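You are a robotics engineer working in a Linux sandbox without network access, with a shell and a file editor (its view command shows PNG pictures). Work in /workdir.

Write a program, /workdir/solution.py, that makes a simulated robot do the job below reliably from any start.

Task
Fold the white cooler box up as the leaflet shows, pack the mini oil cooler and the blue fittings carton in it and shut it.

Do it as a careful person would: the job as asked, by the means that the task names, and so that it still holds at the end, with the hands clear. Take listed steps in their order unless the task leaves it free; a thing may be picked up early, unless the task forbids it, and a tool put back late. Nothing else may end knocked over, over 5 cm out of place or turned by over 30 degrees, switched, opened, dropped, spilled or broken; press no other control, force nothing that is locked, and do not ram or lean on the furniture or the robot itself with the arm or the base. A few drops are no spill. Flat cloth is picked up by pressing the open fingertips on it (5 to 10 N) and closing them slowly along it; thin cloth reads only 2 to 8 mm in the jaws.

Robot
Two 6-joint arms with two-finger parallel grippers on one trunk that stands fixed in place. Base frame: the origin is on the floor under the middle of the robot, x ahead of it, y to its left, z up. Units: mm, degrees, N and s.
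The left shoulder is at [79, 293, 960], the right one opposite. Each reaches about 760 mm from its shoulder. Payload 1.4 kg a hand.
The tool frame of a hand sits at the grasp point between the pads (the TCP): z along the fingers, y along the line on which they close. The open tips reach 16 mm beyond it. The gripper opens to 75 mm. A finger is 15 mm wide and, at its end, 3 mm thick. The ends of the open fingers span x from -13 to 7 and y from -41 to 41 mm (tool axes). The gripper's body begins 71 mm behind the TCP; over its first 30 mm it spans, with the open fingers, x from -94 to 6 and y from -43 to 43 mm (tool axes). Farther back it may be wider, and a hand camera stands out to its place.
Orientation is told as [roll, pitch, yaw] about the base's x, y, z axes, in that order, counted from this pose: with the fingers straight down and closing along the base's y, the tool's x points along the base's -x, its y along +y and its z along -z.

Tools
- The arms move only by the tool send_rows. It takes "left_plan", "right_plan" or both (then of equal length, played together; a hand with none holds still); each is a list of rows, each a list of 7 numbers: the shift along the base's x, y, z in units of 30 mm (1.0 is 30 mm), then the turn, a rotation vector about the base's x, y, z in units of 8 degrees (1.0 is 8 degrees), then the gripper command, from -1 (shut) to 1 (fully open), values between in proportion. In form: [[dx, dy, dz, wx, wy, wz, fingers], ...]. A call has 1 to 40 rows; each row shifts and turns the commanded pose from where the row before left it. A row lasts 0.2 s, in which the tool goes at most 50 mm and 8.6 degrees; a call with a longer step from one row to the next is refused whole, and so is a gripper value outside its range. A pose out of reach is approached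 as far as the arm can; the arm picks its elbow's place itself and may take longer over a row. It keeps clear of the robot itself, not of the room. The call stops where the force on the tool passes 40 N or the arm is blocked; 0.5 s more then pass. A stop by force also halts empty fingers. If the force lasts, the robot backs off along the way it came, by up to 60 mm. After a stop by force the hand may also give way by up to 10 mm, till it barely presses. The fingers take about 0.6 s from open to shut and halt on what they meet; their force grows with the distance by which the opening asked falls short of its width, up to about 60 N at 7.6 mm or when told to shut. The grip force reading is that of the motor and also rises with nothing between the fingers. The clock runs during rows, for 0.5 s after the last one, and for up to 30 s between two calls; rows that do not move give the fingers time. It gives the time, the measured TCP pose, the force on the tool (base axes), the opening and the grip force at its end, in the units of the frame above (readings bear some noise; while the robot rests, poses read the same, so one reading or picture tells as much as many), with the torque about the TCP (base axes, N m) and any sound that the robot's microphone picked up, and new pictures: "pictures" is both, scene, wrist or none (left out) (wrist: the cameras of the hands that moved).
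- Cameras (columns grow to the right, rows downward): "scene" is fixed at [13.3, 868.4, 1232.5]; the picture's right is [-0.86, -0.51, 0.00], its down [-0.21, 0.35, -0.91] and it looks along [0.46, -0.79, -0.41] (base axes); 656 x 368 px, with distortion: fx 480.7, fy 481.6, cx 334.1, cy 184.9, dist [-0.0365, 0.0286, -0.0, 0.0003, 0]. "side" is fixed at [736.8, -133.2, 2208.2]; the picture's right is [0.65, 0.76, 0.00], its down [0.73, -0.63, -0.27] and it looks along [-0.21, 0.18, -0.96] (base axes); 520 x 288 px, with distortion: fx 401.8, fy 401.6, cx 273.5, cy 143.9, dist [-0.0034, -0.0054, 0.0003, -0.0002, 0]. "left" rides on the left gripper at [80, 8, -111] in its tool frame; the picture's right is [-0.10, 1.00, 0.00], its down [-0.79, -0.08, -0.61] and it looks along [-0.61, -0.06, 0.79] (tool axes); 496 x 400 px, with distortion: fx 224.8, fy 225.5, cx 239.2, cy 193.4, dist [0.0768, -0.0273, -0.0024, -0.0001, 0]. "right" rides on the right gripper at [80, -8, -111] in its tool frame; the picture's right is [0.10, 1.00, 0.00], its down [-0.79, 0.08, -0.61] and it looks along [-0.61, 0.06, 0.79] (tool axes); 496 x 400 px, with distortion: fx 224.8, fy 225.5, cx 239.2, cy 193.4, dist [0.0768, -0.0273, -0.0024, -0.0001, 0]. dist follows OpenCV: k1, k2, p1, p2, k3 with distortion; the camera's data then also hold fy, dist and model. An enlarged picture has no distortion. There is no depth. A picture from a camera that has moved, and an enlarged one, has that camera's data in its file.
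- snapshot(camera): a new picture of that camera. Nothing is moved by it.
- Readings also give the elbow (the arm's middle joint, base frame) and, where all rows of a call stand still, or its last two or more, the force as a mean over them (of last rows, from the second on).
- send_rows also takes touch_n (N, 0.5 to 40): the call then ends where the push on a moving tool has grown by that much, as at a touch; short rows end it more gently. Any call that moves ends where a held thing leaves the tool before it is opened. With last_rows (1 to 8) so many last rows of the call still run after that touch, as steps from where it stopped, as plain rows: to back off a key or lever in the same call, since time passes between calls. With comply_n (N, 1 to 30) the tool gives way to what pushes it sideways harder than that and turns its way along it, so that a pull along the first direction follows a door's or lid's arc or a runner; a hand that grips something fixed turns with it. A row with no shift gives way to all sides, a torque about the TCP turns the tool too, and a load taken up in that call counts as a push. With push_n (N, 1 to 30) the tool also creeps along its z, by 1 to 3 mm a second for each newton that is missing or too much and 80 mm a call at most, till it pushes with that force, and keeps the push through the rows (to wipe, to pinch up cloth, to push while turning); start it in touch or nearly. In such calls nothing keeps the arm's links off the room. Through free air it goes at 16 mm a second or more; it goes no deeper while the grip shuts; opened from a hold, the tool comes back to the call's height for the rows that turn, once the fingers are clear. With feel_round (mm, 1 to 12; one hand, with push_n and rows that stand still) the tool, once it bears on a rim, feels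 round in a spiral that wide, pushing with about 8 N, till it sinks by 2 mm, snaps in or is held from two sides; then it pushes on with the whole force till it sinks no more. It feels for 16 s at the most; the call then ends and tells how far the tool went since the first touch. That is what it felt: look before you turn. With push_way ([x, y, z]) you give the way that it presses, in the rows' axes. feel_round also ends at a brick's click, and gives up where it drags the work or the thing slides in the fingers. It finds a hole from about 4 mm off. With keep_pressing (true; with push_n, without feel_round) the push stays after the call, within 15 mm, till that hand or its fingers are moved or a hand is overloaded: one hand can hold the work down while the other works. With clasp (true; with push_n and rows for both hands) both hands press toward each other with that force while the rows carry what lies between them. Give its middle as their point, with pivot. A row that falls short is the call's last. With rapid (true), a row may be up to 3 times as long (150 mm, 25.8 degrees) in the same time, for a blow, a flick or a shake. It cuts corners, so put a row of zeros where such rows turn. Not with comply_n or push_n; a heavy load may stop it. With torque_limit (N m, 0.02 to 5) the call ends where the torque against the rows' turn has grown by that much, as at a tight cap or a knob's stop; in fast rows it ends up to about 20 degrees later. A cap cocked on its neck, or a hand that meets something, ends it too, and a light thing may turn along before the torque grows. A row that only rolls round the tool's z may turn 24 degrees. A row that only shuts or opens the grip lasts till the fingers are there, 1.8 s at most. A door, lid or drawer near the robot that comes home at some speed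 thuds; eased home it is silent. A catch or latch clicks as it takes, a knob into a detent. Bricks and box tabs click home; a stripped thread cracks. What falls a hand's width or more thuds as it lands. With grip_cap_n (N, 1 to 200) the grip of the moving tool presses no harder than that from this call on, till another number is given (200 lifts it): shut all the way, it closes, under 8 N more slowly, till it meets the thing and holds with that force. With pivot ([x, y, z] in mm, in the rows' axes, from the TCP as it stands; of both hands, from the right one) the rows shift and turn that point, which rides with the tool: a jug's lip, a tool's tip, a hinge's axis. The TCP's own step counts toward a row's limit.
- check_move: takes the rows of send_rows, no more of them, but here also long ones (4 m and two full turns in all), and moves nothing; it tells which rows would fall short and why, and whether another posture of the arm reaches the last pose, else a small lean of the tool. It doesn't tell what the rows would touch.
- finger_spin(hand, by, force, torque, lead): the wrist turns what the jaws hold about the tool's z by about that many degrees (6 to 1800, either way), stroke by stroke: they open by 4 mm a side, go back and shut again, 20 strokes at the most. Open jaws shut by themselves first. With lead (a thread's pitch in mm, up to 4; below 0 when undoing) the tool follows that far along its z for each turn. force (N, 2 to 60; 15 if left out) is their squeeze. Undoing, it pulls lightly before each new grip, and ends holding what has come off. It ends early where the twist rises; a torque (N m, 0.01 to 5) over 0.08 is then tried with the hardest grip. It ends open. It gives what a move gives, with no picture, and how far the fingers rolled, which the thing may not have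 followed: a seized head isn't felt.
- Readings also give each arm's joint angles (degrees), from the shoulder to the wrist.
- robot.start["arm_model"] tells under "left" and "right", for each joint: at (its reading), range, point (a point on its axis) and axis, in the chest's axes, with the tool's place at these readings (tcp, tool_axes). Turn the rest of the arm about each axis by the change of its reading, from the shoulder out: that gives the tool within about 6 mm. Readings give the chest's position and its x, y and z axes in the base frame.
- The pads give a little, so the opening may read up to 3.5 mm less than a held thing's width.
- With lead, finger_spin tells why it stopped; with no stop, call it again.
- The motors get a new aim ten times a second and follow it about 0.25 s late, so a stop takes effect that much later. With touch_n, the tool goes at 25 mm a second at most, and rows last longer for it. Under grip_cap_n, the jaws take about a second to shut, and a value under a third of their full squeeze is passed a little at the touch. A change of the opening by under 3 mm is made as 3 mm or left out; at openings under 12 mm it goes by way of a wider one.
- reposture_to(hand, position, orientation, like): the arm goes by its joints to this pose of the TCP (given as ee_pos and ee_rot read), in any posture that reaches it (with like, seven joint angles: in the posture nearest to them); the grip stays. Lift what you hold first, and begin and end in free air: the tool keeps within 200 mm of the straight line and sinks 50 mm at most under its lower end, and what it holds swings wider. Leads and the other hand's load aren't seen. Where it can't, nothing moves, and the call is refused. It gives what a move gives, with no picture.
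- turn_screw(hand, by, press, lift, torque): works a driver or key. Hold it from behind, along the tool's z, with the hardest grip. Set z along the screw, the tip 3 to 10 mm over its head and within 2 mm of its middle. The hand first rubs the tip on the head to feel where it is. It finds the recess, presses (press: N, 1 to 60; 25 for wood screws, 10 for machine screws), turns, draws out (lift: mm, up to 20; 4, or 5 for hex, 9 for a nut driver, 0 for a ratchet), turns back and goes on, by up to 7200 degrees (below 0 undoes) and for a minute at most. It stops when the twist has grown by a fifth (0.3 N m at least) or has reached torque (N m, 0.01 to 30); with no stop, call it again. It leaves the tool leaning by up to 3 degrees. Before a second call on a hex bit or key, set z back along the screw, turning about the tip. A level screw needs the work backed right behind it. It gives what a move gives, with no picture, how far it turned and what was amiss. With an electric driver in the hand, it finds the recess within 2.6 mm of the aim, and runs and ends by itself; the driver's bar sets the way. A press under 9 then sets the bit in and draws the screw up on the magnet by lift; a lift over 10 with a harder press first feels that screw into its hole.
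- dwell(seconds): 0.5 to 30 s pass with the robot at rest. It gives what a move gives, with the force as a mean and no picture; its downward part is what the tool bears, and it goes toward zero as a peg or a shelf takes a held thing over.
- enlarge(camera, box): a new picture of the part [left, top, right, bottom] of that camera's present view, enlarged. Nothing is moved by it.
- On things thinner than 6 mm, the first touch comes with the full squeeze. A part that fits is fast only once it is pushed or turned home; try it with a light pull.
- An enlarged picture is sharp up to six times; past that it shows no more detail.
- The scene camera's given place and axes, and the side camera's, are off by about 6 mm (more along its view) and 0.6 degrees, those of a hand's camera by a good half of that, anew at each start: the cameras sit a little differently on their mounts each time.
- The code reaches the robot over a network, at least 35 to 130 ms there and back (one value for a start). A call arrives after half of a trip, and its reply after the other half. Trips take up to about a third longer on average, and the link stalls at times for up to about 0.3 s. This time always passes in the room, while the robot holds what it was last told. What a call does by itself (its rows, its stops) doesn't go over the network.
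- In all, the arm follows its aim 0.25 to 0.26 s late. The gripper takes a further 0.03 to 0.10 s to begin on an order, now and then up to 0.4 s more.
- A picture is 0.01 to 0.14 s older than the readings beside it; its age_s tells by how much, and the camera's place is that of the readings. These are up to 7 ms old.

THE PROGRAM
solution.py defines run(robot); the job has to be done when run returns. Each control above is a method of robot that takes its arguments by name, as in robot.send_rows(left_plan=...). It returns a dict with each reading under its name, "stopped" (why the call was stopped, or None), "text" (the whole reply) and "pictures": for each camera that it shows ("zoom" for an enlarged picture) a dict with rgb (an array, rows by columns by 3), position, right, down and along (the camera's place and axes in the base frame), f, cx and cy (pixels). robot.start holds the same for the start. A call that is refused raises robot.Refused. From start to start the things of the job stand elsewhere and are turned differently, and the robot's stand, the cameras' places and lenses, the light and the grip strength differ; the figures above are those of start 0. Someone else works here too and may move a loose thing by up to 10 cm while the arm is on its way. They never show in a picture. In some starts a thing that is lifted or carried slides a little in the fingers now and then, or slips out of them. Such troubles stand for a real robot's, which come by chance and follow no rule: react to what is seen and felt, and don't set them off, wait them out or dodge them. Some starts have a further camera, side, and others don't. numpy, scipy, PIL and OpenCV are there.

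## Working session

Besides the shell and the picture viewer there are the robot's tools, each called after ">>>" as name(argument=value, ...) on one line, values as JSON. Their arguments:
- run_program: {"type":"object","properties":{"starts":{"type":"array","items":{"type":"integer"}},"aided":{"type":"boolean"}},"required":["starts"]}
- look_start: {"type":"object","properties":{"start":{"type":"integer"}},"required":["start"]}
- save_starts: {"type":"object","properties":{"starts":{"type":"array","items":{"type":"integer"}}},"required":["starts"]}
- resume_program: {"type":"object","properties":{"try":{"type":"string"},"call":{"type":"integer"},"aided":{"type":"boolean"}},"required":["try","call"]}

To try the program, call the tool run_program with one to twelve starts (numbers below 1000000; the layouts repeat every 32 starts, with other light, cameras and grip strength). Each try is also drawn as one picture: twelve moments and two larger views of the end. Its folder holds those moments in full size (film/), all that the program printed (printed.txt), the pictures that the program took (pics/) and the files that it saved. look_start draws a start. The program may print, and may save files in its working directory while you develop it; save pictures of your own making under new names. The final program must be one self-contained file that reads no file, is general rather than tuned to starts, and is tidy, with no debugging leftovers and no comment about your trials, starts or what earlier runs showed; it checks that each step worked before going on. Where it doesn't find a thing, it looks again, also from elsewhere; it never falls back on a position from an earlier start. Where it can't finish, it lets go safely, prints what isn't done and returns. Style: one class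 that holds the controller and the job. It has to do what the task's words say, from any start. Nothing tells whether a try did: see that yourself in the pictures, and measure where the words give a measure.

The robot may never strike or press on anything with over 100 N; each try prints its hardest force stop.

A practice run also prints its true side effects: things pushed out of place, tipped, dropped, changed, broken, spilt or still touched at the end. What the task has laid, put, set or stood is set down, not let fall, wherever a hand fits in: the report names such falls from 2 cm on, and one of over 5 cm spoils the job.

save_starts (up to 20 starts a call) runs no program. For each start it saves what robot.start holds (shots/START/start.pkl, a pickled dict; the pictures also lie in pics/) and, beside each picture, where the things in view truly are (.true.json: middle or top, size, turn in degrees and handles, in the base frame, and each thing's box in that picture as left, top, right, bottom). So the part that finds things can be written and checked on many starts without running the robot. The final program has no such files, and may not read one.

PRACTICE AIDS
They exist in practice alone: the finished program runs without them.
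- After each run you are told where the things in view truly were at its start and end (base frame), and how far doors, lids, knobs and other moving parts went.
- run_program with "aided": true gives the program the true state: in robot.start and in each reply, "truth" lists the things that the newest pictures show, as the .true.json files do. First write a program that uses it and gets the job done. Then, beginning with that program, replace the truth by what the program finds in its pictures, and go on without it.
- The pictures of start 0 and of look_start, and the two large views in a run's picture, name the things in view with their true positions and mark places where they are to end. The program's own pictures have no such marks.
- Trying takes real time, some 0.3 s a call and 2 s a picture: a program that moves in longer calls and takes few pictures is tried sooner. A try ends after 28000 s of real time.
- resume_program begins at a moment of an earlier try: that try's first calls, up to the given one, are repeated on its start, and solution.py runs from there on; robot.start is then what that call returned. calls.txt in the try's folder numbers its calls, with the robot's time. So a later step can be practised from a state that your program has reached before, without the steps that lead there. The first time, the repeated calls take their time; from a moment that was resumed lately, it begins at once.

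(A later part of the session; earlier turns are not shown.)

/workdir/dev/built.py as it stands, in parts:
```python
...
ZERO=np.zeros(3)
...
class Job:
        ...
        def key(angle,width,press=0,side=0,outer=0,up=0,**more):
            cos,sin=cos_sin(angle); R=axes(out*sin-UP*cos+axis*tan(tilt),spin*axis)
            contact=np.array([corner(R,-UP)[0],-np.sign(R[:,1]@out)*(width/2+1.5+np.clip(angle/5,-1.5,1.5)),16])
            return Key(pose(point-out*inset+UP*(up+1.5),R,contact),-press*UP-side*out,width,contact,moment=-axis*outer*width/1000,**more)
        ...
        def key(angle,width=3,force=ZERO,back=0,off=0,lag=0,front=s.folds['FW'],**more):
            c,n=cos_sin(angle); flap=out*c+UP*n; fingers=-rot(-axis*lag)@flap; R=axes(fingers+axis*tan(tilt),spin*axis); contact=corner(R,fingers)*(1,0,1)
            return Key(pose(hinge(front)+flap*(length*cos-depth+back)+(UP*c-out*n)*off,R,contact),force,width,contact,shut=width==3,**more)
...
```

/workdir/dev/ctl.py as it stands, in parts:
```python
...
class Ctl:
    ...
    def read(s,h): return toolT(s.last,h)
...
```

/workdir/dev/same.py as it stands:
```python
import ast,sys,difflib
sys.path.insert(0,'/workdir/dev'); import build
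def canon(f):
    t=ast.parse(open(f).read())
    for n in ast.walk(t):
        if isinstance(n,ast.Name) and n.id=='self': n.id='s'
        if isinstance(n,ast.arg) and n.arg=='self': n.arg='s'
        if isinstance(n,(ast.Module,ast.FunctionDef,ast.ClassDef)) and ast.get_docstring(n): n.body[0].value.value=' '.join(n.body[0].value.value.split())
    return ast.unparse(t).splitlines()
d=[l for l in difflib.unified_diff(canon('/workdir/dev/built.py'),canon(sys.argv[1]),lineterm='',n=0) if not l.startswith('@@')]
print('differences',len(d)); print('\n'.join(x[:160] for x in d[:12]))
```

```bash
cd /workdir; sed -n 50,90p dev/dry2.py | cut -c1-160 | grep -n "def \|Fake\|Dry" ; cat > /tmp/t5.py <<'E'
import sys; sys.path.insert(0,'/workdir/dev')
from dry2 import *
class D(Dry):
    once=True
    def miss(s,h):
        if s.once and s.load and s.key[h].force.any(): s.once=False; print('forced'); return np.array([0,0,-30.])
        return ZERO
import dry2; dry2.Dry=D
src=open('/workdir/dev/dry2.py').read(); name=[l.split('(')[0][4:] for l in src.splitlines() if l.startswith('def ')][-1]
print(str(getattr(dry2,name)(5))[:900])
E
timeout 250 python3 /tmp/t5.py 2>&1 | cut -c1-900 | tail -8; python3 dev/fmt.py /tmp/final.py; python3 dev/same.py /tmp/final.py; cp /tmp/final.py dev/built.py; cp -r src /tmp/src_094; cat solution.py
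```

```text
6:    def slide(s,goal):
9:    def route(s,places):
11:    def seat(s): s.clicks=2; super().seat()
12:    def picture(s,h): return None
13:    def decide(s,views,outcomes): s.expect(**outcomes[-1])
14:    def review(s):
18:def one(n):
19:    R=Fake(n); R.gap=R.plat=R.furn=99; s=R.job=Dry(R); s.n=n; s.furniture=np.array([[2000,0,0.]]); t=time.time()
forced
5: >(355, 75, -50) >(375, 90, -102) >(355, 75, -50) slide nipRS:R2 turnRS:R2 >(375, 90, -102) carry:L0 nipLS:L0 turnLS:L2 >(352, 35, 9) carry:R2 earRF:R0 earLF:R4 earLB:R0 earRB:L0 nipWT:R2 hoistWT:R7 roll:R1 seat:L0 shiftmi:R0 shiftmi:R2 shiftbl:R0 >(528, 70, 54) carry:L1 nipRW:L0 turnRW:L7 nipLW:L0 turnLW:L3 nipTK:L6 turnTK:L7 >(410, 50, 10) carry:R0 liftTK:L2 push:L0 tuck:R1 stop:L0 | 299 calls 124 pics sim 725 cpu 56
2306 lines, widest 120
differences 0

import sys; sys.path.insert(0,'/workdir/dev')
from dv import *
def run(robot): go(robot,stop=1800,rescue=False)
```

>>> run_program(starts=[24,25,26,27], aided=false)

```text
start 24: the program ran to its end; ended at 998 s after 649 calls; force stops 0; side effects: none; picture: runs/094_start24/film.png
truly, at the start (base frame, mm): white cooler box middle [442.0, 70.0, 741.0], turned -122.0 degrees; mini oil cooler middle [666.0, -197.0, 753.0], turned 149.0 degrees; white cooler box inside top [443.0, 69.0, 743.0], turned -122.0 degrees; blue fittings carton middle [469.0, -178.0, 753.0], turned 109.0 degrees; folded blue t-shirt middle [532.0, 566.0, 769.0], turned -89.0 degrees; folded blue t-shirt middle [540.0, 557.0, 749.0], turned -91.0 degrees; white cooler box right back ear middle [460.0, -76.0, 741.0], turned to 0.0 degrees (shut 90.0, open 0.0); white cooler box right side middle [381.0, -26.0, 741.0], turned to 0.0 degrees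 (shut 90.0, open 0.0); white cooler box right lid wing middle [543.0, -117.0, 741.0], turned to 0.0 degrees (shut 90.0, open 0.0); white cooler box right front ear middle [299.0, 26.0, 741.0], turned to -0.0 degrees (shut 90.0, open 0.0); white cooler box left front ear middle [421.0, 219.0, 741.0], turned to -0.0 degrees (shut 90.0, open 0.0); white cooler box back wall middle [521.0, 20.0, 741.0], turned to -0.0 degrees (shut 90.0, open 0.0); white cooler box lid middle [596.0, -28.0, 741.0], turned to -0.0 degrees (shut 90.0, open 0.0); white cooler box front wall middle [362.0, 121.0, 741.0], turned to -0.0 degrees (shut 90.0, open 0.0); white cooler box wall top middle [340.0, 135.0, 741.0], turned to -0.0 degrees (shut 90.0, open 0.0); white cooler box inner wall middle [319.0, 149.0, 741.0], turned to -0.0 degrees (shut 90.0, open 0.0)
truly, at the end (base frame, mm): white cooler box middle [415.0, 47.0, 741.0], turned 9.0 degrees; mini oil cooler middle [412.0, 75.0, 756.0], turned -170.0 degrees; white cooler box inside top [414.0, 49.0, 743.0], turned 9.0 degrees; blue fittings carton middle [406.0, 20.0, 756.0], turned 9.0 degrees; white cooler box left back ear middle [338.0, 104.0, 764.0], turned to 89.4 degrees (shut 90.0, open 0.0); white cooler box back wall middle [403.0, 119.0, 764.0], turned to 87.4 degrees (shut 90.0, open 0.0); white cooler box lid middle [413.0, 54.0, 783.0], turned to 95.4 degrees (shut 90.0, open 0.0); white cooler box left lid wing middle [329.0, 39.0, 766.0], turned to 93.4 degrees (shut 90.0, open 0.0); white cooler box left side middle [324.0, 33.0, 764.0], turned to 89.8 degrees (shut 90.0, open 0.0); white cooler box right back ear middle [469.0, 126.0, 764.0], turned to 89.4 degrees (shut 90.0, open 0.0); white cooler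 box left front ear middle [363.0, -30.0, 764.0], turned to 89.6 degrees (shut 90.0, open 0.0); white cooler box wall top middle [426.0, -20.0, 786.0], turned to 93.4 degrees (shut 90.0, open 0.0); white cooler box front wall middle [426.0, -23.0, 764.0], turned to 89.4 degrees (shut 90.0, open 0.0); white cooler box inner wall middle [425.0, -16.0, 764.0], turned to 85.7 degrees (shut 90.0, open 0.0); white cooler box right lid wing middle [499.0, 66.0, 766.0], turned to 93.3 degrees (shut 90.0, open 0.0); white cooler box lid flap middle [424.0, -12.0, 762.0], turned to 84.1 degrees (shut 90.0, open 0.0)
truly, parts that move: white cooler box right back ear turns from 90 (shut) to 0 (open) degrees: 0 at the start, -37.6 to 148.2 on the way, 89.4 at the end; white cooler box right side turns from 90 (shut) to 0 (open) degrees: 0 at the start, 0 to 150.4 on the way, 89.7 at the end; white cooler box right lid wing turns from 90 (shut) to 0 (open) degrees: 0 at the start, -0.1 to 160.3 on the way, 93.3 at the end; white cooler box right front ear turns from 90 (shut) to 0 (open) degrees: -0 at the start, -37 to 151.2 on the way, 89.6 at the end; white cooler box left front ear turns from 90 (shut) to 0 (open) degrees: -0 at the start, -75.3 to 151.6 on the way, 89.6 at the end; white cooler box back wall turns from 90 (shut) to 0 (open) degrees: -0 at the start, -0.5 to 90.6 on the way, 87.4 at the end; white cooler box lid turns from 90 (shut) to 0 (open) degrees: -0 at the start, -0.4 to 95.5 on the way, 95.4 at the end; white cooler box front wall turns from 90 (shut) to 0 (open) degrees: -0 at the start, -0.3 to 90.6 on the way, 89.4 at the end
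 DONE t989 real 1586

start 25: the program ran to its end; ended at 858 s after 550 calls; force stops 0; side effects: none; picture: runs/094_start25/film.png
truly, at the start (base frame, mm): white cooler box middle [365.0, 164.0, 741.0], turned -53.0 degrees; mini oil cooler middle [568.0, -120.0, 753.0], turned -102.0 degrees; white cooler box inside top [367.0, 165.0, 743.0], turned -53.0 degrees; blue fittings carton middle [469.0, -218.0, 753.0], turned 162.0 degrees; white cooler box left side middle [296.0, 255.0, 741.0], turned to 0.0 degrees (shut 90.0, open 0.0); white cooler box back wall middle [440.0, 221.0, 741.0], turned to -0.0 degrees (shut 90.0, open 0.0); white cooler box front wall middle [290.0, 107.0, 741.0], turned to -0.0 degrees (shut 90.0, open 0.0); white cooler box left back ear middle [371.0, 312.0, 741.0], turned to 0.0 degrees (shut 90.0, open 0.0); white cooler box left front ear middle [219.0, 196.0, 741.0], turned to -0.0 degrees (shut 90.0, open 0.0); white cooler box wall top middle [270.0, 91.0, 741.0], turned to -0.0 degrees (shut 90.0, open 0.0); white cooler box inner wall middle [250.0, 76.0, 741.0], turned to 0.0 degrees (shut 90.0, open 0.0); white cooler box right side middle [435.0, 73.0, 741.0], turned to 0.0 degrees (shut 90.0, open 0.0); white cooler box lid middle [511.0, 275.0, 741.0], turned to 0.0 degrees (shut 90.0, open 0.0); white cooler box right back ear middle [509.0, 130.0, 741.0], turned to 0.0 degrees (shut 90.0, open 0.0); white cooler box left lid wing middle [450.0, 360.0, 741.0], turned to 0.0 degrees (shut 90.0, open 0.0); white cooler box right front ear middle [358.0, 15.0, 741.0], turned to -0.0 degrees (shut 90.0, open 0.0)
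truly, at the end (base frame, mm): white cooler box middle [424.0, 18.0, 741.0], turned 11.0 degrees; mini oil cooler middle [414.0, 45.0, 756.0], turned -168.0 degrees; white cooler box inside top [423.0, 20.0, 743.0], turned 11.0 degrees; blue fittings carton middle [412.0, -10.0, 756.0], turned -169.0 degrees; white cooler box left back ear middle [345.0, 72.0, 764.0], turned to 89.4 degrees (shut 90.0, open 0.0); white cooler box back wall middle [410.0, 89.0, 764.0], turned to 87.4 degrees (shut 90.0, open 0.0); white cooler box left front ear middle [375.0, -61.0, 764.0], turned to 89.6 degrees (shut 90.0, open 0.0); white cooler box wall top middle [437.0, -49.0, 787.0], turned to 86.3 degrees (shut 90.0, open 0.0); white cooler box lid middle [422.0, 25.0, 784.0], turned to 95.1 degrees (shut 90.0, open 0.0); white cooler box front wall middle [437.0, -53.0, 764.0], turned to 89.4 degrees (shut 90.0, open 0.0); white cooler box left lid wing middle [337.0, 6.0, 767.0], turned to 89.8 degrees (shut 90.0, open 0.0); white cooler box inner wall middle [436.0, -46.0, 765.0], turned to 92.8 degrees (shut 90.0, open 0.0); white cooler box right back ear middle [475.0, 98.0, 764.0], turned to 89.5 degrees (shut 90.0, open 0.0); white cooler box lid flap middle [435.0, -41.0, 763.0], turned to 84.5 degrees (shut 90.0, open 0.0); white cooler box left side middle [334.0, 0.0, 764.0], turned to 89.7 degrees (shut 90.0, open 0.0); white cooler box right front ear middle [499.0, -37.0, 764.0], turned to 89.6 degrees (shut 90.0, open 0.0)
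truly, parts that move: white cooler box left side turns from 90 (shut) to 0 (open) degrees: 0 at the start, 0 to 147.2 on the way, 89.7 at the end; white cooler box back wall turns from 90 (shut) to 0 (open) degrees: -0 at the start, -0.5 to 90.6 on the way, 87.4 at the end; white cooler box front wall turns from 90 (shut) to 0 (open) degrees: -0 at the start, -0.3 to 90.6 on the way, 89.4 at the end; white cooler box left back ear turns from 90 (shut) to 0 (open) degrees: 0 at the start, -26.9 to 151.6 on the way, 89.4 at the end; white cooler box left front ear turns from 90 (shut) to 0 (open) degrees: -0 at the start, -26.4 to 151.3 on the way, 89.6 at the end; white cooler box wall top turns from 90 (shut) to 0 (open) degrees: -0 at the start, -0 to 98.3 on the way, 86.3 at the end; white cooler box inner wall turns from 90 (shut) to 0 (open) degrees: 0 at the start, 0 to 107.6 on the way, 92.8 at the end; white cooler box right side turns from 90 (shut) to 0 (open) degrees: 0 at the start, -0.1 to 147.9 on the way, 89.6 at the end
 DONE t848 real 1387

start 26: the program ran to its end; ended at 962 s after 614 calls; force stops 0; side effects: none; picture: runs/094_start26/film.png
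truly, at the start (base frame, mm): white cooler box middle [510.0, 82.0, 741.0], turned 4.0 degrees; mini oil cooler middle [401.0, -142.0, 753.0], turned -92.0 degrees; white cooler box inside top [510.0, 84.0, 743.0], turned 4.0 degrees; blue fittings carton middle [257.0, -133.0, 753.0], turned 121.0 degrees; white cooler box left back ear middle [390.0, 168.0, 741.0], turned to 0.0 degrees (shut 90.0, open 0.0); white cooler box left lid wing middle [394.0, 261.0, 741.0], turned to 0.0 degrees (shut 90.0, open 0.0); white cooler box left side middle [396.0, 75.0, 741.0], turned to 0.0 degrees (shut 90.0, open 0.0); white cooler box left front ear middle [403.0, -22.0, 741.0], turned to -0.0 degrees (shut 90.0, open 0.0); white cooler box back wall middle [504.0, 176.0, 741.0], turned to -0.0 degrees (shut 90.0, open 0.0); white cooler box lid middle [498.0, 265.0, 741.0], turned to 0.0 degrees (shut 90.0, open 0.0); white cooler box lid flap middle [492.0, 349.0, 741.0], turned to 0.0 degrees (shut 90.0, open 0.0); white cooler box inner wall middle [520.0, -63.0, 741.0], turned to 0.0 degrees (shut 90.0, open 0.0); white cooler box wall top middle [518.0, -38.0, 741.0], turned to -0.0 degrees (shut 90.0, open 0.0); white cooler box front wall middle [517.0, -12.0, 741.0], turned to -0.0 degrees (shut 90.0, open 0.0); white cooler box right lid wing middle [602.0, 275.0, 741.0], turned to 0.0 degrees (shut 90.0, open 0.0); white cooler box right back ear middle [618.0, 183.0, 741.0], turned to 0.0 degrees (shut 90.0, open 0.0)
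truly, at the end (base frame, mm): white cooler box middle [402.0, 48.0, 741.0], turned 10.0 degrees; mini oil cooler middle [401.0, 74.0, 756.0], turned -169.0 degrees; white cooler box inside top [401.0, 50.0, 743.0], turned 10.0 degrees; blue fittings carton middle [387.0, 18.0, 756.0], turned 8.0 degrees; white cooler box left back ear middle [324.0, 103.0, 764.0], turned to 89.7 degrees (shut 90.0, open 0.0); white cooler box back wall middle [389.0, 119.0, 764.0], turned to 87.5 degrees (shut 90.0, open 0.0); white cooler box lid middle [400.0, 55.0, 783.0], turned to 95.4 degrees (shut 90.0, open 0.0); white cooler box left lid wing middle [317.0, 38.0, 766.0], turned to 95.2 degrees (shut 90.0, open 0.0); white cooler box left side middle [311.0, 32.0, 764.0], turned to 89.7 degrees (shut 90.0, open 0.0); white cooler box right back ear middle [455.0, 127.0, 764.0], turned to 89.7 degrees (shut 90.0, open 0.0); white cooler box left front ear middle [351.0, -31.0, 764.0], turned to 89.6 degrees (shut 90.0, open 0.0); white cooler box wall top middle [414.0, -20.0, 787.0], turned to 82.4 degrees (shut 90.0, open 0.0); white cooler box front wall middle [414.0, -23.0, 764.0], turned to 89.4 degrees (shut 90.0, open 0.0); white cooler box inner wall middle [413.0, -16.0, 765.0], turned to 96.6 degrees (shut 90.0, open 0.0); white cooler box right lid wing middle [485.0, 68.0, 766.0], turned to 95.8 degrees (shut 90.0, open 0.0); white cooler box lid flap middle [412.0, -11.0, 762.0], turned to 84.2 degrees (shut 90.0, open 0.0)
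truly, parts that move: white cooler box left back ear turns from 90 (shut) to 0 (open) degrees: 0 at the start, -40.7 to 151.7 on the way, 89.7 at the end; white cooler box left lid wing turns from 90 (shut) to 0 (open) degrees: 0 at the start, -0.1 to 162.2 on the way, 95.2 at the end; white cooler box left side turns from 90 (shut) to 0 (open) degrees: 0 at the start, 0 to 151.1 on the way, 89.7 at the end; white cooler box left front ear turns from 90 (shut) to 0 (open) degrees: -0 at the start, -40.1 to 151.5 on the way, 89.6 at the end; white cooler box back wall turns from 90 (shut) to 0 (open) degrees: -0 at the start, -0.8 to 90.6 on the way, 87.5 at the end; white cooler box lid turns from 90 (shut) to 0 (open) degrees: 0 at the start, -0.5 to 95.4 on the way, 95.4 at the end; white cooler box lid flap turns from 90 (shut) to 0 (open) degrees: 0 at the start, -0.1 to 106.2 on the way, 84.2 at the end; white cooler box inner wall turns from 90 (shut) to 0 (open) degrees: 0 at the start, 0 to 109.7 on the way, 96.6 at the end
 DONE t954 real 1539

start 27: the program ran to its end; ended at 893 s after 598 calls; force stops 0; side effects: none; picture: runs/094_start27/film.png
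truly, at the start (base frame, mm): white cooler box middle [477.0, 40.0, 741.0], turned -43.0 degrees; mini oil cooler middle [440.0, -203.0, 753.0], turned -149.0 degrees; white cooler box inside top [478.0, 41.0, 743.0], turned -43.0 degrees; blue fittings carton middle [307.0, -202.0, 753.0], turned 46.0 degrees; white cooler box left front ear middle [327.0, 48.0, 741.0], turned to -0.0 degrees (shut 90.0, open 0.0); white cooler box left side middle [393.0, 118.0, 741.0], turned to 0.0 degrees (shut 90.0, open 0.0); white cooler box inner wall middle [377.0, -66.0, 741.0], turned to 0.0 degrees (shut 90.0, open 0.0); white cooler box front wall middle [412.0, -29.0, 741.0], turned to -0.0 degrees (shut 90.0, open 0.0); white cooler box wall top middle [394.0, -47.0, 741.0], turned to -0.0 degrees (shut 90.0, open 0.0); white cooler box left back ear middle [458.0, 186.0, 741.0], turned to 0.0 degrees (shut 90.0, open 0.0); white cooler box right front ear middle [494.0, -108.0, 741.0], turned to -0.0 degrees (shut 90.0, open 0.0); white cooler box back wall middle [541.0, 109.0, 741.0], turned to -0.0 degrees (shut 90.0, open 0.0); white cooler box left lid wing middle [528.0, 247.0, 741.0], turned to 0.0 degrees (shut 90.0, open 0.0); white cooler box right side middle [560.0, -38.0, 741.0], turned to 0.0 degrees (shut 90.0, open 0.0); white cooler box lid middle [602.0, 174.0, 741.0], turned to 0.0 degrees (shut 90.0, open 0.0); white cooler box right back ear middle [624.0, 31.0, 741.0], turned to 0.0 degrees (shut 90.0, open 0.0)
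truly, at the end (base frame, mm): white cooler box middle [405.0, 13.0, 741.0], turned 10.0 degrees; mini oil cooler middle [402.0, 38.0, 756.0], turned -170.0 degrees; white cooler box inside top [405.0, 14.0, 743.0], turned 10.0 degrees; blue fittings carton middle [391.0, -17.0, 756.0], turned 10.0 degrees; white cooler box left back ear middle [328.0, 68.0, 764.0], turned to 89.4 degrees (shut 90.0, open 0.0); white cooler box back wall middle [393.0, 84.0, 764.0], turned to 87.4 degrees (shut 90.0, open 0.0); white cooler box left front ear middle [355.0, -66.0, 764.0], turned to 89.6 degrees (shut 90.0, open 0.0); white cooler box wall top middle [417.0, -55.0, 787.0], turned to 88.8 degrees (shut 90.0, open 0.0); white cooler box lid middle [404.0, 20.0, 783.0], turned to 95.4 degrees (shut 90.0, open 0.0); white cooler box right back ear middle [459.0, 92.0, 764.0], turned to 89.4 degrees (shut 90.0, open 0.0); white cooler box front wall middle [418.0, -58.0, 764.0], turned to 89.3 degrees (shut 90.0, open 0.0); white cooler box left lid wing middle [319.0, 2.0, 766.0], turned to 89.5 degrees (shut 90.0, open 0.0); white cooler box inner wall middle [417.0, -51.0, 765.0], turned to 90.3 degrees (shut 90.0, open 0.0); white cooler box left side middle [315.0, -3.0, 764.0], turned to 89.7 degrees (shut 90.0, open 0.0); white cooler box lid flap middle [416.0, -47.0, 762.0], turned to 84.1 degrees (shut 90.0, open 0.0); white cooler box right front ear middle [480.0, -44.0, 764.0], turned to 89.6 degrees (shut 90.0, open 0.0)
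truly, parts that move: white cooler box left front ear turns from 90 (shut) to 0 (open) degrees: -0 at the start, -23.9 to 151.7 on the way, 89.6 at the end; white cooler box left side turns from 90 (shut) to 0 (open) degrees: 0 at the start, 0 to 146.4 on the way, 89.7 at the end; white cooler box inner wall turns from 90 (shut) to 0 (open) degrees: 0 at the start, 0 to 106.9 on the way, 90.3 at the end; white cooler box front wall turns from 90 (shut) to 0 (open) degrees: -0 at the start, -0.2 to 90.6 on the way, 89.3 at the end; white cooler box wall top turns from 90 (shut) to 0 (open) degrees: -0 at the start, -0.1 to 98.4 on the way, 88.8 at the end; white cooler box left back ear turns from 90 (shut) to 0 (open) degrees: 0 at the start, -24.3 to 151.1 on the way, 89.4 at the end; white cooler box right front ear turns from 90 (shut) to 0 (open) degrees: -0 at the start, -23.6 to 150.8 on the way, 89.6 at the end; white cooler box back wall turns from 90 (shut) to 0 (open) degrees: -0 at the start, -1.8 to 90.6 on the way, 87.4 at the end
 DONE t886 real 1475
```

```bash
cd /workdir; for r in 094_start24 094_start25 094_start26 094_start27 093_start20 093_start21; do echo "== $r"; sed -E 's/ [lr][0-9]+( |$)/ /g; s/ [lr][0-9]+( |$)/ /g; s/ [lr][0-9]+( |$)/ /g; s/:[LR]\([^)]*\)//g; s/\[[0-9]+ t[0-9]+\]//; s/>[-0-9,]+(\+via)?//g; s/slid to [-0-9,]+/slid/' runs/$r/steps.txt | tr -s ' \n' ' ' | cut -c1-1000; echo; done
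```

```text
== 094_start24
 ffl1 ffr1 r97 edges 285,-295 dragmin shiftmin slid nipLS turnLS carry nipRS turnRS shiftmin r0! shiftblu carry earRF earLF earLF earLB NOTALLOWED earLB r51! r38! earRB nipWT hoistWT roll DECIDE(90,79,100) seat HEARD(click, click) shiftmin r0! r0! shiftblu r0! r0! carry nipRW turnRW nipLW turnLW nipTK nipTK turnTK carry liftTK push tuck stop DECIDE(89,93,86) DONE 

== 094_start25
 ffl1 ffr1 r0! edges 180,-315 slid nipRS turnRS carry nipLS STOP80(stopped in row 15 (left hand): the held thing left) TROUBLE(stopped in row 15 (left hand): the held ) turnLS carry earRF earLF earLB earRB nipWT nipWT hoistWT roll DECIDE(89,79,100) seat HEARD(click, click) shiftmin r18! r31! shiftblu r0! r0! carry nipRW turnRW nipLW turnLW nipTK turnTK carry liftTK push tuck stop DECIDE(88,94,90) DONE 

== 094_start26
 ffl1 ffr1 r95 edges 215,-255 shiftmin slid slid nipLS turnLS carry nipRS STOP105(stopped in row 15 (left hand): the held thing left) TROUBLE(stopped in row 15 (left hand): the held ) l0! turnRS shiftblu r0! r0! TROUBLE(the blue fittings carton is not in the f) r0! blue!15 shiftblu r0! carry earRF earLF earLB earRB nipWT hoistWT roll DECIDE(90,79,100) seat HEARD(click, click) shiftmin r18! r17! shiftblu r0! r0! carry nipRW turnRW STOP397(stopped in row 3 (left hand): the held thing left ) TROUBLE(stopped in row 3 (left hand): the held t) l0! nipLW turnLW nipTK nipTK turnTK carry liftTK push tuck stop DECIDE(88,93,86) DONE 

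== 094_start27
 ffl1 ffr0 ffr1 edges 245,-350 shiftmin slid nipRS turnRS carry nipLS turnLS shiftblu r35! carry r17! earRF earLF earLB earRB nipWT hoistWT roll HEARD(click, click) DECIDE(89,79,100) seat shiftmin r0! r0! shiftblu r17! r8! carry nipRW turnRW nipLW turnLW nipTK turnTK NOTALLOWED carry turnTK carry liftTK push tuck stop DECIDE(88,94,86) DONE 

== 093_start20
 ffl1 ffr0 ffr0 r0! ffr0 ffr1 edges 175,-265 shiftmin shiftblu slid slid nipRS turnRS carry nipLS turnLS shiftmin r0! carry earRF earLF earLB earRB nipWT hoistWT roll DECIDE(90,79,100) seat HEARD(click, click) shiftmin r0! r0! STOP330(stopped in row 4 (right hand): the held thing left) TROUBLE(stopped in row 4 (right hand): the held ) mini!15 shiftmin r0! r0! shiftblu carry nipRW turnRW nipLW turnLW nipTK nipTK turnTK carry liftTK push tuck stop DECIDE(88,95,86) DONE 

== 093_start21
 ffl1 ffr0 ffr1 r0! edges 270,-260 shiftblu slid nipLS turnLS carry nipRS turnRS shiftblu carry earRF TROUBLE(things have moved) earRF earLF earLB earRB nipWT hoistWT roll DECIDE(89,79,100) seat HEARD(click, click) shiftmin shiftblu carry nipRW turnRW nipLW turnLW nipTK nipTK turnTK carry liftTK push tuck stop DECIDE(88,94,86) DONE 
```

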